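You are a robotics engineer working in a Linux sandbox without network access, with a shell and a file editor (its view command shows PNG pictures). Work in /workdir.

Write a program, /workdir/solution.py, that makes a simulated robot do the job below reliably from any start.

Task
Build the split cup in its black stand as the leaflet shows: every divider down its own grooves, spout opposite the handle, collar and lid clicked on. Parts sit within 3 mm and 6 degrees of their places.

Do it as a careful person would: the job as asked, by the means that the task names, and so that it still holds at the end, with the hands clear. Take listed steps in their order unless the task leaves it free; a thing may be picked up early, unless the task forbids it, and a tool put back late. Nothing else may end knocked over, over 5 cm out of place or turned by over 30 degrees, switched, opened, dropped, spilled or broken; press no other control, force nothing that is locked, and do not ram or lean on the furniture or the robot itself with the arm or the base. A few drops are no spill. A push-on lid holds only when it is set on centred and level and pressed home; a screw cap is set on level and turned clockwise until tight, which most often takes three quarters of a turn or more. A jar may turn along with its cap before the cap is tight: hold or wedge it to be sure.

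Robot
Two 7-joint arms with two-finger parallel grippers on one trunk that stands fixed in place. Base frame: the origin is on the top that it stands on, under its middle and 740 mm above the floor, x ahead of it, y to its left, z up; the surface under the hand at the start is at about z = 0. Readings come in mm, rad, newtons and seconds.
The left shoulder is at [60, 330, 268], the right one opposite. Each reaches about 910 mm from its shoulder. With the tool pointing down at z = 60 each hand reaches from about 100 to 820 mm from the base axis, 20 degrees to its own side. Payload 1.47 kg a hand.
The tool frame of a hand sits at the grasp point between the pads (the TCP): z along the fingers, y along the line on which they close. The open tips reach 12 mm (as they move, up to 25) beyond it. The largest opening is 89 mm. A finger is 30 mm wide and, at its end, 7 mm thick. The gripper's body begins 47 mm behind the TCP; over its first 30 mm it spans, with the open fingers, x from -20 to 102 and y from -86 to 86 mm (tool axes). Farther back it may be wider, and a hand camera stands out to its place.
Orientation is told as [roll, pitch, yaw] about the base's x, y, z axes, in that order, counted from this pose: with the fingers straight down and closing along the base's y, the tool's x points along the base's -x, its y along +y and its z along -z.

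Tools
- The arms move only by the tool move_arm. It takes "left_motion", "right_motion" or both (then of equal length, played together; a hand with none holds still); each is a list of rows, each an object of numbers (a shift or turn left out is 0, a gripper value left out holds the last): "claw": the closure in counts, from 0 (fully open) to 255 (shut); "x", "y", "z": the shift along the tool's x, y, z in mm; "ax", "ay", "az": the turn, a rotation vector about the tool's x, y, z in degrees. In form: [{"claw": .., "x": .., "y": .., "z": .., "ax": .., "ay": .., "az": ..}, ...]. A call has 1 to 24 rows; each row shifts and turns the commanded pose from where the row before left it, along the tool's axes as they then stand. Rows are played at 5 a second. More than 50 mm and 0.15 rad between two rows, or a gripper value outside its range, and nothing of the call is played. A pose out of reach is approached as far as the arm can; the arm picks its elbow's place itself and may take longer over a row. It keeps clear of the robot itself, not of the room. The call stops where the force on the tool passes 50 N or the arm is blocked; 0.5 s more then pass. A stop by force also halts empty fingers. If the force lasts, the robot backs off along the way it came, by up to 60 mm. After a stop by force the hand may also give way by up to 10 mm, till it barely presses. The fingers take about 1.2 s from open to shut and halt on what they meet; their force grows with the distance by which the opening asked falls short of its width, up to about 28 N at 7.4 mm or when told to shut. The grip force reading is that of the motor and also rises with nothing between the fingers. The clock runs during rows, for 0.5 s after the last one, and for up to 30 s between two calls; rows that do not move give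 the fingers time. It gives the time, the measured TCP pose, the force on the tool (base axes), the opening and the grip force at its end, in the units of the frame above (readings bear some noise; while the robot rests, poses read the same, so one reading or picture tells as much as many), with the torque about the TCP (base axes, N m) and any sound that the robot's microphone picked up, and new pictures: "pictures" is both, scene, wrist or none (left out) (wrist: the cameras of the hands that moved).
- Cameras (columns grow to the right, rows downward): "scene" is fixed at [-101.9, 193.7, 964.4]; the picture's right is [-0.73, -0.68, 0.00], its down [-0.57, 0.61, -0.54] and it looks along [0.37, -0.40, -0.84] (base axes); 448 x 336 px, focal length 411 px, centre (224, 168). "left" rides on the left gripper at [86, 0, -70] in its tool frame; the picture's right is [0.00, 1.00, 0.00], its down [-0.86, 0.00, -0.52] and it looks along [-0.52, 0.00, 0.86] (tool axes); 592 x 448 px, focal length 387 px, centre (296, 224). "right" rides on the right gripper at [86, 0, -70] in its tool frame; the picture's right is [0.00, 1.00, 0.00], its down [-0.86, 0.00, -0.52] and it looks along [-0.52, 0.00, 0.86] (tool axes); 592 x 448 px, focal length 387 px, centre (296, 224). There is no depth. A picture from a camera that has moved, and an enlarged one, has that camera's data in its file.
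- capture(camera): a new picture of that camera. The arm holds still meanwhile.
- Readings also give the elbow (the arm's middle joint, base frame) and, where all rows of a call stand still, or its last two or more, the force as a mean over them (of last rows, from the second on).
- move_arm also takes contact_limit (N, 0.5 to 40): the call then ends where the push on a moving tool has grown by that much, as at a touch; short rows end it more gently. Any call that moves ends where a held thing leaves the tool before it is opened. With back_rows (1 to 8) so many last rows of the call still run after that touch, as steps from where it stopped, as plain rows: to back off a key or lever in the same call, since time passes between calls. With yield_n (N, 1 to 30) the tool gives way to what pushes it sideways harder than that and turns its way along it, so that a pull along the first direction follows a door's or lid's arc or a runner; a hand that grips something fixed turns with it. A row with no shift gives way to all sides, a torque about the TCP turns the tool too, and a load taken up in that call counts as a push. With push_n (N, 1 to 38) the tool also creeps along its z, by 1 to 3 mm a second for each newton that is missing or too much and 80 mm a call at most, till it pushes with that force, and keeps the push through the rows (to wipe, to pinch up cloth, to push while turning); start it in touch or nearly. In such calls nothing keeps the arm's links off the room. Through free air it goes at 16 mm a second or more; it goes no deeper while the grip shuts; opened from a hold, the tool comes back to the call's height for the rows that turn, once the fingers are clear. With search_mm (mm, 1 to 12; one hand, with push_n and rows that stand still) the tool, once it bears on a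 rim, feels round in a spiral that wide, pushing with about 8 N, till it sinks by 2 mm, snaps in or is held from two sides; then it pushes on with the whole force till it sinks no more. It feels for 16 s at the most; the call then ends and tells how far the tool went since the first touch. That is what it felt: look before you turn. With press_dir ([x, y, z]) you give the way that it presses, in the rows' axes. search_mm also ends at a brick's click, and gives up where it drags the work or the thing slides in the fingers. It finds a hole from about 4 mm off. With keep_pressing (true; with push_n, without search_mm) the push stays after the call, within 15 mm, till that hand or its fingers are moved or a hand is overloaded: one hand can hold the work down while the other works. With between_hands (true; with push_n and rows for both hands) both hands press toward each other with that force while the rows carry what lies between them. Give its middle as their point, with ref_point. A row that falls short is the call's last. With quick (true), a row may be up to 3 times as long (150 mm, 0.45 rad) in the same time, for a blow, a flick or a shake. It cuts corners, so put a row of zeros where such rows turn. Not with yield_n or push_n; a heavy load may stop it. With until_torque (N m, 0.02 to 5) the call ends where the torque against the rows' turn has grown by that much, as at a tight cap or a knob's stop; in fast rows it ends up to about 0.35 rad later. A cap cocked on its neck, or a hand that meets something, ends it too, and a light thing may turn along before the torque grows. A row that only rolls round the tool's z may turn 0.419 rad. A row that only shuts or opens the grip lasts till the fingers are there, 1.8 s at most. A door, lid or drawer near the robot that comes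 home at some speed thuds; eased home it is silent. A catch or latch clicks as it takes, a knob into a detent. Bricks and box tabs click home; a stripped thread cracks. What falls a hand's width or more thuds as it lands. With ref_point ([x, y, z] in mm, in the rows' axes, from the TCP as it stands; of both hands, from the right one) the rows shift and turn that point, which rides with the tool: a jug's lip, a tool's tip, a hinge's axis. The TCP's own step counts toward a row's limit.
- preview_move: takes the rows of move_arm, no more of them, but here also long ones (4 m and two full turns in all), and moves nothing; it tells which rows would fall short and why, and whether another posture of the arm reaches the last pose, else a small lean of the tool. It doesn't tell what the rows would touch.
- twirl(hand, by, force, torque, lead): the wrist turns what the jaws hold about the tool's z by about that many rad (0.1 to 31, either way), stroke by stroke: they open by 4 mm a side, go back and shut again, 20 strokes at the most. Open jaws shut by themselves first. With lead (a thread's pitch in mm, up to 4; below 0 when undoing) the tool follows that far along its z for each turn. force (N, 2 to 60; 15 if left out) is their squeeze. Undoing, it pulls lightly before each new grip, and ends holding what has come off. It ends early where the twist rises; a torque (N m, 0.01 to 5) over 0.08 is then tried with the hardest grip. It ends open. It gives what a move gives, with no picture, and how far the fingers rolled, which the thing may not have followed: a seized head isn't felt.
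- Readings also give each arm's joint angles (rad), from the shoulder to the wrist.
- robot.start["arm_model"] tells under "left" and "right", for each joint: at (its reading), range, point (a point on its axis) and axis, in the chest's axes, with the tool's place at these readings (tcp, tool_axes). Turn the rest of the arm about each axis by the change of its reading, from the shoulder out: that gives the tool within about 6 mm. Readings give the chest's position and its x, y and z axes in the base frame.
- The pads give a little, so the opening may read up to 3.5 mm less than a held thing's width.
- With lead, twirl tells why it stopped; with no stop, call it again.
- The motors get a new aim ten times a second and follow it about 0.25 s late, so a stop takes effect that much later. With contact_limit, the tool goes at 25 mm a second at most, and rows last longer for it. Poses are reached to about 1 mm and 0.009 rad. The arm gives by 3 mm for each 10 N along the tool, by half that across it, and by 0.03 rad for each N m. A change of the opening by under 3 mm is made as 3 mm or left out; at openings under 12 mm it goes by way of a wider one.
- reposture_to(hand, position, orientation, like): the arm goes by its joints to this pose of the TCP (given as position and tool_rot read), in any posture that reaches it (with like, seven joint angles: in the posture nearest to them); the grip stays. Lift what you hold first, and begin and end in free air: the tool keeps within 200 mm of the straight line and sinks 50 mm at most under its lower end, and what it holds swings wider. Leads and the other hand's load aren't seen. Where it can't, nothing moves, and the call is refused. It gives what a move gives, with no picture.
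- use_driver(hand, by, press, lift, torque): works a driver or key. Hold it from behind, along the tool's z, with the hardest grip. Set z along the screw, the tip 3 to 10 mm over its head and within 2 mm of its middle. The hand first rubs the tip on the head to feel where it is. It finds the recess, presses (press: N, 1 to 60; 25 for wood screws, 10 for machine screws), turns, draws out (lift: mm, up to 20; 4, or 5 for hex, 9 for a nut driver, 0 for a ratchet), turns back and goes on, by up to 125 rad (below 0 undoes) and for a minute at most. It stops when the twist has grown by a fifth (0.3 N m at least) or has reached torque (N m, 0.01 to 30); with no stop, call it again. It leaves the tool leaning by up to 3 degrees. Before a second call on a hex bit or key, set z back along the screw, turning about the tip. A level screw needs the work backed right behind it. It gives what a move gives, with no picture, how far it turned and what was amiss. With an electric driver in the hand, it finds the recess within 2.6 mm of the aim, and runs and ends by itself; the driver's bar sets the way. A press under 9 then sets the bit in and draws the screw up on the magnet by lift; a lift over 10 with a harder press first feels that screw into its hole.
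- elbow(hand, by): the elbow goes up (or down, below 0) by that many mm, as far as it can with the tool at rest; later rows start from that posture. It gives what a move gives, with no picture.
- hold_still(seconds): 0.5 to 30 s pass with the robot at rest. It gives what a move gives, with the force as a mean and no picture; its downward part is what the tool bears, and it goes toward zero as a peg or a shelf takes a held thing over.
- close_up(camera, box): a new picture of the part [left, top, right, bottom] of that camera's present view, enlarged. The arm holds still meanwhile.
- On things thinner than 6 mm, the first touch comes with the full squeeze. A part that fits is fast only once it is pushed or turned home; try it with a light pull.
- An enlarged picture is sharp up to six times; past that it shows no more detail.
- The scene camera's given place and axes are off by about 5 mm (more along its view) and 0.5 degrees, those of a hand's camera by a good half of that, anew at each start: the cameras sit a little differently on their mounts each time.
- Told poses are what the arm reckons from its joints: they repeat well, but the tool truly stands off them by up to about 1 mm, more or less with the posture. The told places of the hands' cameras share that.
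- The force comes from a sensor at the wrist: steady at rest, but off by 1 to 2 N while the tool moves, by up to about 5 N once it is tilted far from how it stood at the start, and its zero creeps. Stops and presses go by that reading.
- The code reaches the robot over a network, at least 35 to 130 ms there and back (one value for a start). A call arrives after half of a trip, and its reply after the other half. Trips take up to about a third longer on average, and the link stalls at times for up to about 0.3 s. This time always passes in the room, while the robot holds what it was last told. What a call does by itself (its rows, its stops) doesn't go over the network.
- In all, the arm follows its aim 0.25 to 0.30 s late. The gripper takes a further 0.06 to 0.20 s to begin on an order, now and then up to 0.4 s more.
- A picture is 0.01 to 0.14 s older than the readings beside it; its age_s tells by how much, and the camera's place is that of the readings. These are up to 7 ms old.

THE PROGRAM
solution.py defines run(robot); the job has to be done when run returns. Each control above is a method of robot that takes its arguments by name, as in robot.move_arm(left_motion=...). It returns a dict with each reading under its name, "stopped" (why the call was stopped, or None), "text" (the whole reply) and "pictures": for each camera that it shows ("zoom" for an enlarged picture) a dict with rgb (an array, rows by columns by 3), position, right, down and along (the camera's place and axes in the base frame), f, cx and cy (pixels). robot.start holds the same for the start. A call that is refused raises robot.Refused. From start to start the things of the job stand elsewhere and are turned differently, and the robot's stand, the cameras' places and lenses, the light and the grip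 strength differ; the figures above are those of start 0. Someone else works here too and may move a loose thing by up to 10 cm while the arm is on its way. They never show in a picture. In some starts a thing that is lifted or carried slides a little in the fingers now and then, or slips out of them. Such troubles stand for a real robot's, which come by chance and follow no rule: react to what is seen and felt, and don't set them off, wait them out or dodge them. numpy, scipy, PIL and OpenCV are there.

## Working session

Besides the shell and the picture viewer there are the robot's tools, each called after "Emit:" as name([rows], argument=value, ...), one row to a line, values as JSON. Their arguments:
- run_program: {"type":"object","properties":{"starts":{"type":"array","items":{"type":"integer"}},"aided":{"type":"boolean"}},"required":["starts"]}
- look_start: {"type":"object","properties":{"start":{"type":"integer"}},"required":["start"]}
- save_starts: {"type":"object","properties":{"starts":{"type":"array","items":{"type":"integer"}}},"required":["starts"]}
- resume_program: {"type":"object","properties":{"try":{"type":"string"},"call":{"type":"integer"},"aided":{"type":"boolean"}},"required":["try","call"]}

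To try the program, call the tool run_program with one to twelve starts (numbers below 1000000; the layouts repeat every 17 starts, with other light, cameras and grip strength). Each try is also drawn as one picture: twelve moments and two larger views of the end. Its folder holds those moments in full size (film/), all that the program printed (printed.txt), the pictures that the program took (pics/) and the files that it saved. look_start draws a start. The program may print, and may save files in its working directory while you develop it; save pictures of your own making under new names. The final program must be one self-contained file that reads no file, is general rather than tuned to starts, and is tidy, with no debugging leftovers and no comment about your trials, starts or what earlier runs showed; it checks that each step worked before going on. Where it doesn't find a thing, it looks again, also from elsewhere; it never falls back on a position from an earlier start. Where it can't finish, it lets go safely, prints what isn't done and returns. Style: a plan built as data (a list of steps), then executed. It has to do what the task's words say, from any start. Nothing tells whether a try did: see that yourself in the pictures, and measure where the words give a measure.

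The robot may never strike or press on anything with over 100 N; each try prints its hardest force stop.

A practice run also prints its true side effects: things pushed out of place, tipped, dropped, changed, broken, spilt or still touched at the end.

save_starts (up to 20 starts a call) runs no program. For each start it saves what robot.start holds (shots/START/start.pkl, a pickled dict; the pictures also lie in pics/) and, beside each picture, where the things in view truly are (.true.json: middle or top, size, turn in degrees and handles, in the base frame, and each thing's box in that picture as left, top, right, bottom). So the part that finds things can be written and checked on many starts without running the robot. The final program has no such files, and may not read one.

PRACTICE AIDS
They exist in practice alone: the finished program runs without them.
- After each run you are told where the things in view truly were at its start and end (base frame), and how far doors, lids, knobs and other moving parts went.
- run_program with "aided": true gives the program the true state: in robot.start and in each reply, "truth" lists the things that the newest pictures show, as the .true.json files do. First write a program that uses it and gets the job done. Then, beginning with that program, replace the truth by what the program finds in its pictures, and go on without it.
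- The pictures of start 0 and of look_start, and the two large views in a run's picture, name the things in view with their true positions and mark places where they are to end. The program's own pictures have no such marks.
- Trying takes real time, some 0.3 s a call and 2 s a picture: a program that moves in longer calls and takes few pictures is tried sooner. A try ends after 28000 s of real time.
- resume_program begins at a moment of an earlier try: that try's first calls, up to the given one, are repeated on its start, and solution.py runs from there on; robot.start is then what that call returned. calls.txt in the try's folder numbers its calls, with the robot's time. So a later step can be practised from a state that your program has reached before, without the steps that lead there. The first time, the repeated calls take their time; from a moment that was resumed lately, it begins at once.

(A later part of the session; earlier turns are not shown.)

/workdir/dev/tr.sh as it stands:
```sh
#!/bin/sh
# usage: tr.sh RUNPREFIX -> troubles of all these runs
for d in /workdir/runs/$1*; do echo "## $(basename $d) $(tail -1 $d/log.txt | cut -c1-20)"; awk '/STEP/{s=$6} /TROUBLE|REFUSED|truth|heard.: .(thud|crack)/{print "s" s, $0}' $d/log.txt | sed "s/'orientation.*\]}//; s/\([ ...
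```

```bash
cd /workdir; for s in 0 1 2 3 5; do sh dev/tr.sh 017_start$s/ 190 9 | grep -v truth; done
```

```text
## calls.txt 
## d001_wide.pkl 
## d002_rec_stand.pkl 
## d003_rec_cup.pkl 
## d004_rec_pink_divider.pkl 
## d005_rec_pink_divider.pkl 
## d006_rec_yellow_divider.pkl 
## d007_rec_yellow_divider.pkl 
## d008_rec_orange_divider.pkl 
## d009_rec_orange_divider.pkl 
## d010_rec_collar.pkl 
## d011_rec_lid.pkl 
## d012_rec_lid.pkl 
## d013_rec_comb.pkl 
## d014_rec_handle.pkl 
## d015_sight_cup.pkl 
## d016_sight_cup.pkl 
## d017_pair_cup.pkl 
## d018_pair_cup.pkl 
## d019_pair_cup.pkl 
## d020_sight_orange_divider.pkl 
## d021_sight_orange_divider.pkl 
## d022_search.pkl 
## d023_rec_orange_divider.pkl 
## d024_sight_orange_divider.pkl 
## d025_sight_orange_divider.pkl 
## d026_pair_orange_divider.pkl 
## d027_pair_orange_divider.pkl 
## d028_pair_orange_divider.pkl 
## d029_sight_yellow_divider.pkl 
## d030_sight_yellow_divider.pkl 
## d031_pair_yellow_divider.pkl 
## d032_pair_yellow_divider.pkl 
## d033_pair_yellow_divider.pkl 
## d034_sight_pink_divider.pkl 
## d035_sight_pink_divider.pkl 
## d036_pair_pink_divider.pkl 
## d037_pair_pink_divider.pkl 
## d038_pair_pink_divider.pkl 
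## d039_sight_pink_divider.pkl 
## d040_sight_pink_divider.pkl 
## d041_pair_pink_divider.pkl 
## d042_pair_pink_divider.pkl 
## d043_pair_pink_divider.pkl 
## d044_sight_yellow_divider.pkl 
## d045_sight_yellow_divider.pkl 
## d046_pair_yellow_divider.pkl 
## d047_pair_yellow_divider.pkl 
## d048_pair_yellow_divider.pkl 
## d049_sight_orange_divider.pkl 
## d050_sight_orange_divider.pkl 
## d051_pair_orange_divider.pkl 
## d052_pair_orange_divider.pkl 
## d053_pair_orange_divider.pkl 
## d054_sight_handle.pkl 
## d055_sight_handle.pkl 
## d056_pair_handle.pkl 
## d057_pair_handle.pkl 
## d058_pair_handle.pkl 
## d059_sight_collar.pkl 
## d060_sight_collar.pkl 
## d061_pair_collar.pkl 
## d062_pair_collar.pkl 
## d063_pair_collar.pkl 
## d064_pair_collar.pkl 
## d065_sight_comb.pkl 
## d066_sight_comb.pkl 
## d067_search.pkl 
## d068_rec_comb.pkl 
## d069_sight_comb.pkl 
## d070_sight_comb.pkl 
## d071_sight_comb.pkl 
## d072_sight_comb.pkl 
## d073_sight_comb.pkl 
## d074_sight_comb.pkl 
## d075_sight_comb.pkl 
## d076_sight_comb.pkl 
## d077_sight_comb.pkl 
## d078_sight_comb.pkl 
## d079_sight_comb.pkl 
## d080_sight_comb.pkl 
## d081_sight_comb.pkl 
## film 
## film.png 
## log.txt 
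## pics 
## printed.txt 
## solution.py 
## state00.pkl 
## state01.pkl 
## state01_1.pkl 
## state02.pkl 
## state03.pkl 
## state04.pkl 
## state05.pkl 
## state06.pkl 
## state07.pkl 
## state08.pkl 
## state09.pkl 
## state09_1.pkl 
## state09_10.pkl 
## state09_11.pkl 
## state09_2.pkl 
## state09_3.pkl 
## state09_4.pkl 
## state09_5.pkl 
## state09_6.pkl 
## state09_7.pkl 
## state09_8.pkl 
## state09_9.pkl 
## calls.txt 
## d001_wide.pkl 
## d002_rec_stand.pkl 
## d003_rec_cup.pkl 
## d004_rec_pink_divider.pkl 
## d005_rec_pink_divider.pkl 
## d006_rec_yellow_divider.pkl 
## d007_rec_yellow_divider.pkl 
## d008_rec_orange_divider.pkl 
## d009_rec_orange_divider.pkl 
## d010_rec_collar.pkl 
## d011_rec_lid.pkl 
## d012_rec_comb.pkl 
## d013_rec_handle.pkl 
## d014_sight_cup.pkl 
## d015_sight_cup.pkl 
## d016_pair_cup.pkl 
## d017_pair_cup.pkl 
## d018_pair_cup.pkl 
## d019_sight_orange_divider.pkl 
## d020_sight_orange_divider.pkl 
## d021_pair_orange_divider.pkl 
## d022_pair_orange_divider.pkl 
## d023_pair_orange_divider.pkl 
## d024_sight_yellow_divider.pkl 
## d025_sight_yellow_divider.pkl 
## d026_pair_yellow_divider.pkl 
## d027_pair_yellow_divider.pkl 
## d028_pair_yellow_divider.pkl 
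## d029_sight_pink_divider.pkl 
## d030_sight_pink_divider.pkl 
## d031_pair_pink_divider.pkl 
## d032_pair_pink_divider.pkl 
## d033_pair_pink_divider.pkl 
## d034_sight_pink_divider.pkl 
## d035_sight_pink_divider.pkl 
## d036_pair_pink_divider.pkl 
## d037_pair_pink_divider.pkl 
## d038_pair_pink_divider.pkl 
## d039_sight_yellow_divider.pkl 
## d040_sight_yellow_divider.pkl 
## d041_pair_yellow_divider.pkl 
## d042_pair_yellow_divider.pkl 
## d043_pair_yellow_divider.pkl 
## d044_sight_orange_divider.pkl 
## d045_sight_orange_divider.pkl 
## d046_pair_orange_divider.pkl 
## d047_pair_orange_divider.pkl 
## d048_pair_orange_divider.pkl 
## d049_sight_handle.pkl 
## d050_sight_handle.pkl 
## d051_pair_handle.pkl 
## d052_pair_handle.pkl 
## d053_pair_handle.pkl 
## d054_sight_collar.pkl 
## d055_sight_collar.pkl 
## d056_pair_collar.pkl 
## d057_pair_collar.pkl 
## d058_pair_collar.pkl 
## d059_pair_collar.pkl 
## d060_sight_comb.pkl 
## d061_sight_comb.pkl 
## d062_pair_comb.pkl 
## d063_pair_comb.pkl 
## d064_pair_comb.pkl 
## d065_sight_lid.pkl 
## d066_sight_lid.pkl 
## d067_pair_lid.pkl 
## d068_pair_lid.pkl 
## d069_pair_lid.pkl 
## d070_search.pkl 
## d071_rec_stand.pkl 
## d072_rec_stand.pkl 
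## d073_rec_stand.pkl 
## d074_rec_stand.pkl 
## d075_search.pkl 
## d076_rec_stand.pkl 
## d077_rec_stand.pkl 
## d078_rec_stand.pkl 
## d079_rec_stand.pkl 
## d080_rec_stand.pkl 
## d081_search.pkl 
## d082_rec_stand.pkl 
## d083_rec_stand.pkl 
## d084_rec_stand.pkl 
## d085_rec_stand.pkl 
## d086_rec_stand.pkl 
## d087_search.pkl 
## d088_rec_stand.pkl 
## d089_rec_stand.pkl 
## d090_rec_stand.pkl 
## d091_rec_stand.pkl 
## d092_search.pkl 
## d093_rec_stand.pkl 
## d094_rec_stand.pkl 
## d095_rec_stand.pkl 
## d096_rec_stand.pkl 
## d097_search.pkl 
## d098_rec_stand.pkl 
## d099_rec_stand.pkl 
## d100_rec_stand.pkl 
## d101_rec_stand.pkl 
## d102_rec_stand.pkl 
## d103_search.pkl 
## d104_rec_stand.pkl 
## d105_rec_stand.pkl 
## d106_rec_stand.pkl 
## d107_rec_stand.pkl 
## d108_rec_stand.pkl 
## d109_search.pkl 
## d110_rec_stand.pkl 
## d111_rec_stand.pkl 
## d112_rec_stand.pkl 
## d113_rec_stand.pkl 
## d114_search.pkl 
## d115_rec_stand.pkl 
## d116_rec_stand.pkl 
## d117_rec_stand.pkl 
## d118_rec_stand.pkl 
## d119_rec_stand.pkl 
## d120_search.pkl 
## d121_rec_stand.pkl 
## d122_rec_stand.pkl 
## d123_rec_stand.pkl 
## d124_rec_stand.pkl 
## d125_rec_stand.pkl 
## d126_search.pkl 
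## d127_rec_stand.pkl 
## d128_rec_stand.pkl 
## d129_rec_stand.pkl 
## d130_rec_stand.pkl 
## d131_rec_stand.pkl 
## d132_search.pkl 
## d133_rec_stand.pkl 
## d134_rec_stand.pkl 
## d135_rec_stand.pkl 
## d136_rec_stand.pkl 
## d137_search.pkl 
## d138_rec_stand.pkl 
## d139_rec_stand.pkl 
## d140_rec_stand.pkl 
## d141_rec_stand.pkl 
## d142_rec_stand.pkl 
## d143_search.pkl 
## d144_rec_stand.pkl 
## d145_rec_stand.pkl 
## d146_rec_stand.pkl 
## d147_rec_stand.pkl 
## d148_rec_stand.pkl 
## d149_search.pkl 
## d150_rec_stand.pkl 
## d151_rec_stand.pkl 
## d152_rec_stand.pkl 
## d153_rec_stand.pkl 
## d154_rec_stand.pkl 
## d155_search.pkl 
## d156_rec_stand.pkl 
## d157_rec_stand.pkl 
## d158_rec_stand.pkl 
## d159_rec_stand.pkl 
## d160_search.pkl 
## d161_rec_stand.pkl 
## d162_rec_stand.pkl 
## d163_rec_stand.pkl 
## d164_rec_stand.pkl 
## d165_rec_stand.pkl 
## d166_search.pkl 
## d167_rec_stand.pkl 
## d168_rec_stand.pkl 
## d169_rec_stand.pkl 
## d170_rec_stand.pkl 
## d171_rec_stand.pkl 
## d172_search.pkl 
## d173_rec_stand.pkl 
## d174_rec_stand.pkl 
## d175_rec_stand.pkl 
## d176_rec_stand.pkl 
## d177_rec_stand.pkl 
## d178_search.pkl 
## d179_rec_stand.pkl 
## d180_rec_stand.pkl 
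## d181_rec_stand.pkl 
## d182_rec_stand.pkl 
## d183_search.pkl 
## d184_rec_stand.pkl 
## d185_rec_stand.pkl 
## d186_rec_stand.pkl 
## d187_rec_stand.pkl 
## d188_rec_stand.pkl 
## d189_search.pkl 
## d190_rec_stand.pkl 
## d191_rec_stand.pkl 
## d192_rec_stand.pkl 
## d193_rec_stand.pkl 
## d194_rec_stand.pkl 
## d195_search.pkl 
## d196_rec_stand.pkl 
## d197_rec_stand.pkl 
## d198_rec_stand.pkl 
## d199_rec_stand.pkl 
## d200_search.pkl 
## d201_rec_stand.pkl 
## d202_rec_stand.pkl 
## d203_rec_stand.pkl 
## d204_rec_stand.pkl 
## d205_search.pkl 
## d206_rec_stand.pkl 
## d207_rec_stand.pkl 
## d208_rec_stand.pkl 
## d209_rec_stand.pkl 
## d210_rec_stand.pkl 
## d211_search.pkl 
## d212_rec_stand.pkl 
## d213_rec_stand.pkl 
## d214_rec_stand.pkl 
## d215_search.pkl 
## d216_rec_stand.pkl 
## d217_rec_stand.pkl 
## d218_rec_stand.pkl 
## d219_rec_stand.pkl 
## d220_rec_stand.pkl 
## d221_search.pkl 
## d222_rec_stand.pkl 
## d223_rec_stand.pkl 
## d224_rec_stand.pkl 
## d225_rec_stand.pkl 
## d226_rec_stand.pkl 
## d227_search.pkl 
## d228_rec_stand.pkl 
## d229_rec_stand.pkl 
## d230_rec_stand.pkl 
## d231_rec_stand.pkl 
## d232_rec_stand.pkl 
## d233_search.pkl 
## d234_rec_stand.pkl 
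## d235_rec_stand.pkl 
## d236_rec_stand.pkl 
## d237_rec_stand.pkl 
## d238_search.pkl 
## d239_rec_stand.pkl 
## d240_rec_stand.pkl 
## d241_rec_stand.pkl 
## d242_rec_stand.pkl 
## d243_rec_stand.pkl 
## d244_search.pkl 
## d245_rec_stand.pkl 
## d246_rec_stand.pkl 
## d247_rec_stand.pkl 
## d248_rec_stand.pkl 
## d249_search.pkl 
## d250_rec_stand.pkl 
## d251_rec_stand.pkl 
## d252_rec_stand.pkl 
## d253_rec_stand.pkl 
## d254_rec_stand.pkl 
## d255_search.pkl 
## d256_rec_stand.pkl 
## d257_rec_stand.pkl 
## d258_rec_stand.pkl 
## d259_rec_stand.pkl 
## d260_rec_stand.pkl 
## d261_search.pkl 
## d262_rec_stand.pkl 
## d263_rec_stand.pkl 
## d264_rec_stand.pkl 
## d265_rec_stand.pkl 
## d266_rec_stand.pkl 
## d267_search.pkl 
## d268_rec_stand.pkl 
## d269_rec_stand.pkl 
## d270_rec_stand.pkl 
## d271_search.pkl 
## d272_rec_stand.pkl 
## d273_rec_stand.pkl 
## d274_rec_stand.pkl 
## d275_rec_stand.pkl 
## d276_rec_stand.pkl 
## d277_search.pkl 
## d278_rec_stand.pkl 
## d279_rec_stand.pkl 
## d280_rec_stand.pkl 
## d281_rec_stand.pkl 
## d282_rec_stand.pkl 
## d283_search.pkl 
## d284_rec_stand.pkl 
## d285_rec_stand.pkl 
## d286_rec_stand.pkl 
## d287_rec_stand.pkl 
## d288_rec_stand.pkl 
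## d289_search.pkl 
## d290_rec_stand.pkl 
## d291_rec_stand.pkl 
## d292_rec_stand.pkl 
## d293_rec_stand.pkl 
## d294_search.pkl 
## d295_rec_stand.pkl 
## d296_rec_stand.pkl 
## d297_rec_stand.pkl 
## d298_rec_stand.pkl 
## d299_rec_stand.pkl 
## d300_search.pkl 
## d301_rec_stand.pkl 
## d302_rec_stand.pkl 
## d303_rec_stand.pkl 
## d304_rec_stand.pkl 
## d305_rec_stand.pkl 
## d306_search.pkl 
## d307_rec_stand.pkl 
## d308_rec_stand.pkl 
## d309_rec_stand.pkl 
## d310_rec_stand.pkl 
## d311_search.pkl 
## d312_rec_stand.pkl 
## d313_rec_stand.pkl 
## d314_rec_stand.pkl 
## d315_rec_stand.pkl 
## film 
## film.png 
## log.txt 
## pics 
## printed.txt 
## solution.py 
## state00.pkl 
## state01.pkl 
## state02.pkl 
## state03.pkl 
## state04.pkl 
## state05.pkl 
## state06.pkl 
## state07.pkl 
## state08.pkl 
## state09.pkl 
## state10.pkl 
## state10_1.pkl 
## state10_10.pkl 
## state10_11.pkl 
## state10_2.pkl 
## state10_3.pkl 
## state10_4.pkl 
## state10_5.pkl 
## state10_6.pkl 
## state10_7.pkl 
## state10_8.pkl 
## state10_9.pkl 
## calls.txt 
## d001_wide.pkl 
## d002_rec_stand.pkl 
## d003_rec_cup.pkl 
## d004_rec_pink_divider.pkl 
## d005_rec_pink_divider.pkl 
## d006_rec_yellow_divider.pkl 
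## d007_rec_yellow_divider.pkl 
## d008_rec_orange_divider.pkl 
## d009_rec_orange_divider.pkl 
## d010_rec_collar.pkl 
## d011_rec_lid.pkl 
## d012_rec_comb.pkl 
## d013_rec_handle.pkl 
## d014_sight_cup.pkl 
## d015_sight_cup.pkl 
## d016_sight_cup.pkl 
## d017_pair_cup.pkl 
## d018_pair_cup.pkl 
## d019_pair_cup.pkl 
## d020_pair_cup.pkl 
## d021_search.pkl 
## d022_rec_cup.pkl 
## d023_sight_cup.pkl 
## d024_sight_cup.pkl 
## d025_pair_cup.pkl 
## d026_pair_cup.pkl 
## d027_pair_cup.pkl 
## d028_sight_orange_divider.pkl 
## d029_sight_orange_divider.pkl 
## d030_pair_orange_divider.pkl 
## d031_pair_orange_divider.pkl 
## d032_pair_orange_divider.pkl 
## d033_sight_yellow_divider.pkl 
## d034_sight_yellow_divider.pkl 
## d035_pair_yellow_divider.pkl 
## d036_pair_yellow_divider.pkl 
## d037_pair_yellow_divider.pkl 
## d038_sight_pink_divider.pkl 
## d039_sight_pink_divider.pkl 
## d040_pair_pink_divider.pkl 
## d041_pair_pink_divider.pkl 
## d042_pair_pink_divider.pkl 
## d043_sight_pink_divider.pkl 
## d044_sight_pink_divider.pkl 
## d045_pair_pink_divider.pkl 
## d046_pair_pink_divider.pkl 
## d047_pair_pink_divider.pkl 
## d048_pair_pink_divider.pkl 
## d049_sight_yellow_divider.pkl 
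## d050_sight_yellow_divider.pkl 
## d051_pair_yellow_divider.pkl 
## d052_pair_yellow_divider.pkl 
## d053_pair_yellow_divider.pkl 
## d054_sight_orange_divider.pkl 
## d055_sight_orange_divider.pkl 
## d056_pair_orange_divider.pkl 
## d057_pair_orange_divider.pkl 
## d058_pair_orange_divider.pkl 
## d059_sight_handle.pkl 
## d060_sight_handle.pkl 
## d061_sight_handle.pkl 
## d062_sight_handle.pkl 
## d063_sight_handle.pkl 
## d064_sight_handle.pkl 
## d065_sight_handle.pkl 
## d066_sight_handle.pkl 
## d067_sight_handle.pkl 
## d068_sight_handle.pkl 
## d069_sight_handle.pkl 
## d070_sight_handle.pkl 
## d071_sight_handle.pkl 
## d072_sight_handle.pkl 
## film 
## film.png 
## log.txt 
## pics 
## printed.txt 
## solution.py 
## state00.pkl 
## state00_1.pkl 
## state00_2.pkl 
## state01.pkl 
## state02.pkl 
## state03.pkl 
## state04.pkl 
## state05.pkl 
## state06.pkl 
## state07.pkl 
## state07_1.pkl 
## state07_10.pkl 
## state07_11.pkl 
## state07_2.pkl 
## state07_3.pkl 
## state07_4.pkl 
## state07_5.pkl 
## state07_6.pkl 
## state07_7.pkl 
## state07_8.pkl 
## state07_9.pkl 
## calls.txt 
## d001_wide.pkl 
## d002_search.pkl 
## d003_search.pkl 
## d004_search.pkl 
## d005_search.pkl 
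## d006_search.pkl 
## d007_search.pkl 
## d008_search.pkl 
## d009_search.pkl 
## d010_search.pkl 
## d011_search.pkl 
## d012_search.pkl 
## d013_search.pkl 
## d014_search.pkl 
## d015_search.pkl 
## d016_search.pkl 
## d017_search.pkl 
## d018_search.pkl 
## d019_search.pkl 
## d020_search.pkl 
## d021_search.pkl 
## d022_search.pkl 
## d023_search.pkl 
## d024_search.pkl 
## d025_search.pkl 
## film 
## film.png 
## log.txt 
## pics 
## printed.txt 
## solution.py 
## state00.pkl 
## state00_1.pkl 
## state00_10.pkl 
## state00_11.pkl 
## state00_2.pkl 
## state00_3.pkl 
## state00_4.pkl 
## state00_5.pkl 
## state00_6.pkl 
## state00_7.pkl 
## state00_8.pkl 
## state00_9.pkl 
## calls.txt 
## d001_wide.pkl 
## d002_rec_stand.pkl 
## d003_rec_cup.pkl 
## d004_rec_pink_divider.pkl 
## d005_rec_pink_divider.pkl 
## d006_rec_yellow_divider.pkl 
## d007_rec_yellow_divider.pkl 
## d008_rec_orange_divider.pkl 
## d009_rec_orange_divider.pkl 
## d010_rec_collar.pkl 
## d011_rec_lid.pkl 
## d012_rec_comb.pkl 
## d013_rec_handle.pkl 
## d014_sight_cup.pkl 
## d015_sight_cup.pkl 
## d016_pair_cup.pkl 
## d017_pair_cup.pkl 
## d018_pair_cup.pkl 
## d019_pair_cup.pkl 
## d020_search.pkl 
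## d021_rec_cup.pkl 
## d022_sight_cup.pkl 
## d023_sight_cup.pkl 
## d024_pair_cup.pkl 
## d025_pair_cup.pkl 
## d026_pair_cup.pkl 
## d027_sight_orange_divider.pkl 
## d028_sight_orange_divider.pkl 
## d029_pair_orange_divider.pkl 
## d030_pair_orange_divider.pkl 
## d031_pair_orange_divider.pkl 
## d032_sight_yellow_divider.pkl 
## d033_sight_yellow_divider.pkl 
## d034_pair_yellow_divider.pkl 
## d035_pair_yellow_divider.pkl 
## d036_pair_yellow_divider.pkl 
## d037_sight_pink_divider.pkl 
## d038_sight_pink_divider.pkl 
## d039_pair_pink_divider.pkl 
## d040_pair_pink_divider.pkl 
## d041_pair_pink_divider.pkl 
## d042_sight_pink_divider.pkl 
## d043_sight_pink_divider.pkl 
## d044_pair_pink_divider.pkl 
## d045_pair_pink_divider.pkl 
## d046_pair_pink_divider.pkl 
## d047_sight_yellow_divider.pkl 
## d048_sight_yellow_divider.pkl 
## d049_pair_yellow_divider.pkl 
## d050_pair_yellow_divider.pkl 
## d051_pair_yellow_divider.pkl 
## d052_sight_orange_divider.pkl 
## d053_sight_orange_divider.pkl 
## d054_pair_orange_divider.pkl 
## d055_pair_orange_divider.pkl 
## d056_pair_orange_divider.pkl 
## d057_sight_handle.pkl 
## d058_sight_handle.pkl 
## d059_pair_handle.pkl 
## d060_pair_handle.pkl 
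## d061_pair_handle.pkl 
## d062_pair_handle.pkl 
## d063_pair_handle.pkl 
## d064_pair_handle.pkl 
## d065_pair_handle.pkl 
## d066_search.pkl 
## d067_rec_stand.pkl 
## d068_rec_stand.pkl 
## d069_rec_stand.pkl 
## d070_rec_stand.pkl 
## d071_rec_stand.pkl 
## d072_search.pkl 
## d073_rec_stand.pkl 
## d074_rec_stand.pkl 
## d075_rec_stand.pkl 
## d076_rec_stand.pkl 
## d077_rec_stand.pkl 
## d078_search.pkl 
## d079_rec_stand.pkl 
## d080_rec_stand.pkl 
## d081_rec_stand.pkl 
## d082_search.pkl 
## d083_rec_stand.pkl 
## d084_rec_stand.pkl 
## d085_rec_stand.pkl 
## d086_search.pkl 
## d087_rec_stand.pkl 
## d088_rec_stand.pkl 
## d089_rec_stand.pkl 
## d090_rec_stand.pkl 
## d091_rec_stand.pkl 
## d092_search.pkl 
## d093_rec_stand.pkl 
## d094_rec_stand.pkl 
## d095_rec_stand.pkl 
## d096_rec_stand.pkl 
## d097_rec_stand.pkl 
## d098_search.pkl 
## d099_rec_stand.pkl 
## d100_rec_stand.pkl 
## d101_rec_stand.pkl 
## d102_search.pkl 
## d103_rec_stand.pkl 
## d104_rec_stand.pkl 
## d105_rec_stand.pkl 
## d106_search.pkl 
## d107_rec_stand.pkl 
## d108_rec_stand.pkl 
## d109_rec_stand.pkl 
## d110_rec_stand.pkl 
## d111_rec_stand.pkl 
## d112_search.pkl 
## d113_rec_stand.pkl 
## d114_rec_stand.pkl 
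## d115_rec_stand.pkl 
## d116_rec_stand.pkl 
## d117_rec_stand.pkl 
## d118_search.pkl 
## d119_rec_stand.pkl 
## d120_rec_stand.pkl 
## d121_rec_stand.pkl 
## d122_rec_stand.pkl 
## d123_search.pkl 
## d124_rec_stand.pkl 
## d125_rec_stand.pkl 
## d126_rec_stand.pkl 
## d127_rec_stand.pkl 
## d128_search.pkl 
## d129_rec_stand.pkl 
## d130_rec_stand.pkl 
## d131_rec_stand.pkl 
## d132_rec_stand.pkl 
## d133_rec_stand.pkl 
## d134_search.pkl 
## d135_rec_stand.pkl 
## d136_rec_stand.pkl 
## d137_rec_stand.pkl 
## d138_rec_stand.pkl 
## d139_rec_stand.pkl 
## d140_search.pkl 
## d141_rec_stand.pkl 
## d142_rec_stand.pkl 
## d143_rec_stand.pkl 
## d144_rec_stand.pkl 
## d145_search.pkl 
## d146_rec_stand.pkl 
## d147_rec_stand.pkl 
## d148_rec_stand.pkl 
## d149_rec_stand.pkl 
## d150_search.pkl 
## d151_rec_stand.pkl 
## d152_rec_stand.pkl 
## d153_rec_stand.pkl 
## d154_rec_stand.pkl 
## d155_rec_stand.pkl 
## d156_search.pkl 
## d157_rec_stand.pkl 
## d158_rec_stand.pkl 
## d159_rec_stand.pkl 
## d160_rec_stand.pkl 
## d161_rec_stand.pkl 
## d162_search.pkl 
## d163_rec_stand.pkl 
## d164_rec_stand.pkl 
## d165_rec_stand.pkl 
## d166_rec_stand.pkl 
## d167_search.pkl 
## d168_rec_stand.pkl 
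## d169_rec_stand.pkl 
## d170_rec_stand.pkl 
## d171_rec_stand.pkl 
## d172_search.pkl 
## d173_rec_stand.pkl 
## d174_rec_stand.pkl 
## d175_rec_stand.pkl 
## d176_rec_stand.pkl 
## d177_rec_stand.pkl 
## d178_search.pkl 
## d179_rec_stand.pkl 
## d180_rec_stand.pkl 
## d181_rec_stand.pkl 
## d182_rec_stand.pkl 
## d183_rec_stand.pkl 
## d184_search.pkl 
## d185_rec_stand.pkl 
## d186_rec_stand.pkl 
## d187_rec_stand.pkl 
## d188_rec_stand.pkl 
## d189_search.pkl 
## d190_rec_stand.pkl 
## d191_rec_stand.pkl 
## d192_rec_stand.pkl 
## d193_rec_stand.pkl 
## d194_rec_stand.pkl 
## d195_search.pkl 
## d196_rec_stand.pkl 
## d197_rec_stand.pkl 
## d198_rec_stand.pkl 
## d199_rec_stand.pkl 
## d200_rec_stand.pkl 
## d201_search.pkl 
## d202_rec_stand.pkl 
## d203_rec_stand.pkl 
## d204_rec_stand.pkl 
## d205_rec_stand.pkl 
## d206_rec_stand.pkl 
## d207_search.pkl 
## d208_rec_stand.pkl 
## d209_rec_stand.pkl 
## d210_rec_stand.pkl 
## d211_rec_stand.pkl 
## d212_search.pkl 
## d213_rec_stand.pkl 
## d214_rec_stand.pkl 
## d215_rec_stand.pkl 
## d216_rec_stand.pkl 
## d217_rec_stand.pkl 
## d218_search.pkl 
## d219_rec_stand.pkl 
## d220_rec_stand.pkl 
## d221_rec_stand.pkl 
## d222_rec_stand.pkl 
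## d223_rec_stand.pkl 
## d224_search.pkl 
## d225_rec_stand.pkl 
## d226_rec_stand.pkl 
## d227_rec_stand.pkl 
## d228_rec_stand.pkl 
## d229_rec_stand.pkl 
## d230_search.pkl 
## d231_rec_stand.pkl 
## d232_rec_stand.pkl 
## d233_rec_stand.pkl 
## d234_rec_stand.pkl 
## d235_search.pkl 
## d236_rec_stand.pkl 
## d237_rec_stand.pkl 
## d238_rec_stand.pkl 
## d239_rec_stand.pkl 
## d240_rec_stand.pkl 
## d241_search.pkl 
## d242_rec_stand.pkl 
## d243_rec_stand.pkl 
## d244_rec_stand.pkl 
## d245_rec_stand.pkl 
## d246_rec_stand.pkl 
## d247_search.pkl 
## d248_rec_stand.pkl 
## d249_rec_stand.pkl 
## d250_rec_stand.pkl 
## d251_rec_stand.pkl 
## d252_rec_stand.pkl 
## d253_search.pkl 
## d254_rec_stand.pkl 
## d255_rec_stand.pkl 
## d256_rec_stand.pkl 
## d257_rec_stand.pkl 
## d258_search.pkl 
## d259_rec_stand.pkl 
## d260_rec_stand.pkl 
## d261_rec_stand.pkl 
## d262_rec_stand.pkl 
## d263_search.pkl 
## d264_rec_stand.pkl 
## d265_rec_stand.pkl 
## d266_rec_stand.pkl 
## d267_rec_stand.pkl 
## d268_rec_stand.pkl 
## d269_search.pkl 
## d270_rec_stand.pkl 
## d271_rec_stand.pkl 
## d272_rec_stand.pkl 
## d273_rec_stand.pkl 
## d274_rec_stand.pkl 
## d275_search.pkl 
## d276_rec_stand.pkl 
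## d277_rec_stand.pkl 
## d278_rec_stand.pkl 
## d279_rec_stand.pkl 
## d280_search.pkl 
## d281_rec_stand.pkl 
## d282_rec_stand.pkl 
## d283_rec_stand.pkl 
## d284_rec_stand.pkl 
## d285_rec_stand.pkl 
## d286_search.pkl 
## d287_rec_stand.pkl 
## d288_rec_stand.pkl 
## d289_rec_stand.pkl 
## d290_rec_stand.pkl 
## d291_rec_stand.pkl 
## d292_search.pkl 
## d293_rec_stand.pkl 
## d294_rec_stand.pkl 
## d295_rec_stand.pkl 
## d296_rec_stand.pkl 
## d297_rec_stand.pkl 
## d298_search.pkl 
## d299_rec_stand.pkl 
## d300_rec_stand.pkl 
## d301_rec_stand.pkl 
## d302_rec_stand.pkl 
## d303_search.pkl 
## d304_rec_stand.pkl 
## d305_rec_stand.pkl 
## d306_rec_stand.pkl 
## d307_rec_stand.pkl 
## d308_rec_stand.pkl 
## film 
## film.png 
## log.txt 
## pics 
## printed.txt 
## solution.py 
## state00.pkl 
## state00_1.pkl 
## state01.pkl 
## state02.pkl 
## state03.pkl 
## state04.pkl 
## state05.pkl 
## state06.pkl 
## state07.pkl 
## state07_1.pkl 
## state07_10.pkl 
## state07_11.pkl 
## state07_2.pkl 
## state07_3.pkl 
## state07_4.pkl 
## state07_5.pkl 
## state07_6.pkl 
## state07_7.pkl 
## state07_8.pkl 
## state07_9.pkl tail: cannot open '/workdir/runs/017_start0/calls.txt/log.txt' for reading: Not a directory
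awk: fatal: cannot open file `/workdir/runs/017_start0/calls.txt/log.txt' for reading: Not a directory
tail: cannot open '/workdir/runs/017_start0/d001_wide.pkl/log.txt' for reading: Not a directory
awk: fatal: cannot open file `/workdir/runs/017_start0/d001_wide.pkl/log.txt' for reading: Not a directory
tail: cannot open '/workdir/runs/017_start0/d002_rec_stand.pkl/log.txt' for reading: Not a directory
awk: fatal: cannot open file `/workdir/runs/017_start0/d002_rec_stand.pkl/log.txt' for reading: Not a directory
tail: cannot open '/workdir/runs/017_start0/d003_rec_cup.pkl/log.txt' for reading: Not a directory
awk: fatal: cannot open file `/workdir/runs/017_start0/d003_rec_cup.pkl/log.txt' for reading: Not a directory
tail: cannot open '/workdir/runs/017_start0/d004_rec_pink_divider.pkl/log.txt' for reading: Not a directory
awk: fatal: cannot open file `/workdir/runs/017_start0/d004_rec_pink_divider.pkl/log.txt' for reading: Not a directory
tail: cannot open '/workdir/runs/017_start0/d005_rec_pink_divider.pkl/log.txt' for reading: Not a directory
awk: fatal: cannot open file `/workdir/runs/017_start0/d005_rec_pink_divider.pkl/log.txt' for reading: Not a directory
tail: cannot open '/workdir/runs/017_start0/d006_rec_yellow_divider.pkl/log.txt' for reading: Not a directory
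awk: fatal: cannot open file `/workdir/runs/017_start0/d006_rec_yellow_divider.pkl/log.txt' for reading: Not a directory
tail: cannot open '/workdir/runs/017_start0/d007_rec_yellow_divider.pkl/log.txt' for reading: Not a directory
awk: fatal: cannot open file `/workdir/runs/017_start0/d007_rec_yellow_divider.pkl/log.txt' for reading: Not a directory
tail: cannot open '/workdir/runs/017_start0/d008_rec_orange_divider.pkl/log.txt' for reading: Not a directory
awk: fatal: cannot open file `/workdir/runs/017_start0/d008_rec_orange_divider.pkl/log.txt' for reading: Not a directory
tail: cannot open '/workdir/runs/017_start0/d009_rec_orange_divider.pkl/log.txt' for reading: Not a directory
awk: fatal: cannot open file `/workdir/runs/017_start0/d009_rec_orange_divider.pkl/log.txt' for reading: Not a directory
tail: cannot open '/workdir/runs/017_start0/d010_rec_collar.pkl/log.txt' for reading: Not a directory
awk: fatal: cannot open file `/workdir/runs/017_start0/d010_rec_collar.pkl/log.txt' for reading: Not a directory
tail: cannot open '/workdir/runs/017_start0/d011_rec_lid.pkl/log.txt' for reading: Not a directory
awk: fatal: cannot open file `/workdir/runs/017_start0/d011_rec_lid.pkl/log.txt' for reading: Not a directory
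tail: cannot open '/workdir/runs/017_start0/d012_rec_lid.pkl/log.txt' for reading: Not a directory
awk: fatal: cannot open file `/workdir/runs/017_start0/d012_rec_lid.pkl/log.txt' for reading: Not a directory
tail: cannot open '/workdir/runs/017_start0/d013_rec_comb.pkl/log.txt' for reading: Not a directory
awk: fatal: cannot open file `/workdir/runs/017_start0/d013_rec_comb.pkl/log.txt' for reading: Not a directory
tail: cannot open '/workdir/runs/017_start0/d014_rec_handle.pkl/log.txt' for reading: Not a directory
awk: fatal: cannot open file `/workdir/runs/017_start0/d014_rec_handle.pkl/log.txt' for reading: Not a directory
tail: cannot open '/workdir/runs/017_start0/d015_sight_cup.pkl/log.txt' for reading: Not a directory
awk: fatal: cannot open file `/workdir/runs/017_start0/d015_sight_cup.pkl/log.txt' for reading: Not a directory
tail: cannot open '/workdir/runs/017_start0/d016_sight_cup.pkl/log.txt' for reading: Not a directory
awk: fatal: cannot open file `/workdir/runs/017_start0/d016_sight_cup.pkl/log.txt' for reading: Not a directory
tail: cannot open '/workdir/runs/017_start0/d017_pair_cup.pkl/log.txt' for reading: Not a directory
awk: fatal: cannot open file `/workdir/runs/017_start0/d017_pair_cup.pkl/log.txt' for reading: Not a directory
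tail: cannot open '/workdir/runs/017_start0/d018_pair_cup.pkl/log.txt' for reading: Not a directory
awk: fatal: cannot open file `/workdir/runs/017_start0/d018_pair_cup.pkl/log.txt' for reading: Not a directory
tail: cannot open '/workdir/runs/017_start0/d019_pair_cup.pkl/log.txt' for reading: Not a directory
< truncated lines 40-1826 >
...s/017_start5/solution.py/log.txt' for reading: Not a directory
tail: cannot open '/workdir/runs/017_start5/state00.pkl/log.txt' for reading: Not a directory
awk: fatal: cannot open file `/workdir/runs/017_start5/state00.pkl/log.txt' for reading: Not a directory
tail: cannot open '/workdir/runs/017_start5/state00_1.pkl/log.txt' for reading: Not a directory
awk: fatal: cannot open file `/workdir/runs/017_start5/state00_1.pkl/log.txt' for reading: Not a directory
tail: cannot open '/workdir/runs/017_start5/state01.pkl/log.txt' for reading: Not a directory
awk: fatal: cannot open file `/workdir/runs/017_start5/state01.pkl/log.txt' for reading: Not a directory
tail: cannot open '/workdir/runs/017_start5/state02.pkl/log.txt' for reading: Not a directory
awk: fatal: cannot open file `/workdir/runs/017_start5/state02.pkl/log.txt' for reading: Not a directory
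tail: cannot open '/workdir/runs/017_start5/state03.pkl/log.txt' for reading: Not a directory
awk: fatal: cannot open file `/workdir/runs/017_start5/state03.pkl/log.txt' for reading: Not a directory
tail: cannot open '/workdir/runs/017_start5/state04.pkl/log.txt' for reading: Not a directory
awk: fatal: cannot open file `/workdir/runs/017_start5/state04.pkl/log.txt' for reading: Not a directory
tail: cannot open '/workdir/runs/017_start5/state05.pkl/log.txt' for reading: Not a directory
awk: fatal: cannot open file `/workdir/runs/017_start5/state05.pkl/log.txt' for reading: Not a directory
tail: cannot open '/workdir/runs/017_start5/state06.pkl/log.txt' for reading: Not a directory
awk: fatal: cannot open file `/workdir/runs/017_start5/state06.pkl/log.txt' for reading: Not a directory
tail: cannot open '/workdir/runs/017_start5/state07.pkl/log.txt' for reading: Not a directory
awk: fatal: cannot open file `/workdir/runs/017_start5/state07.pkl/log.txt' for reading: Not a directory
tail: cannot open '/workdir/runs/017_start5/state07_1.pkl/log.txt' for reading: Not a directory
awk: fatal: cannot open file `/workdir/runs/017_start5/state07_1.pkl/log.txt' for reading: Not a directory
tail: cannot open '/workdir/runs/017_start5/state07_10.pkl/log.txt' for reading: Not a directory
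awk: fatal: cannot open file `/workdir/runs/017_start5/state07_10.pkl/log.txt' for reading: Not a directory
tail: cannot open '/workdir/runs/017_start5/state07_11.pkl/log.txt' for reading: Not a directory
awk: fatal: cannot open file `/workdir/runs/017_start5/state07_11.pkl/log.txt' for reading: Not a directory
tail: cannot open '/workdir/runs/017_start5/state07_2.pkl/log.txt' for reading: Not a directory
awk: fatal: cannot open file `/workdir/runs/017_start5/state07_2.pkl/log.txt' for reading: Not a directory
tail: cannot open '/workdir/runs/017_start5/state07_3.pkl/log.txt' for reading: Not a directory
awk: fatal: cannot open file `/workdir/runs/017_start5/state07_3.pkl/log.txt' for reading: Not a directory
tail: cannot open '/workdir/runs/017_start5/state07_4.pkl/log.txt' for reading: Not a directory
awk: fatal: cannot open file `/workdir/runs/017_start5/state07_4.pkl/log.txt' for reading: Not a directory
tail: cannot open '/workdir/runs/017_start5/state07_5.pkl/log.txt' for reading: Not a directory
awk: fatal: cannot open file `/workdir/runs/017_start5/state07_5.pkl/log.txt' for reading: Not a directory
tail: cannot open '/workdir/runs/017_start5/state07_6.pkl/log.txt' for reading: Not a directory
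awk: fatal: cannot open file `/workdir/runs/017_start5/state07_6.pkl/log.txt' for reading: Not a directory
tail: cannot open '/workdir/runs/017_start5/state07_7.pkl/log.txt' for reading: Not a directory
awk: fatal: cannot open file `/workdir/runs/017_start5/state07_7.pkl/log.txt' for reading: Not a directory
tail: cannot open '/workdir/runs/017_start5/state07_8.pkl/log.txt' for reading: Not a directory
awk: fatal: cannot open file `/workdir/runs/017_start5/state07_8.pkl/log.txt' for reading: Not a directory
tail: cannot open '/workdir/runs/017_start5/state07_9.pkl/log.txt' for reading: Not a directory
awk: fatal: cannot open file `/workdir/runs/017_start5/state07_9.pkl/log.txt' for reading: Not a directory
```

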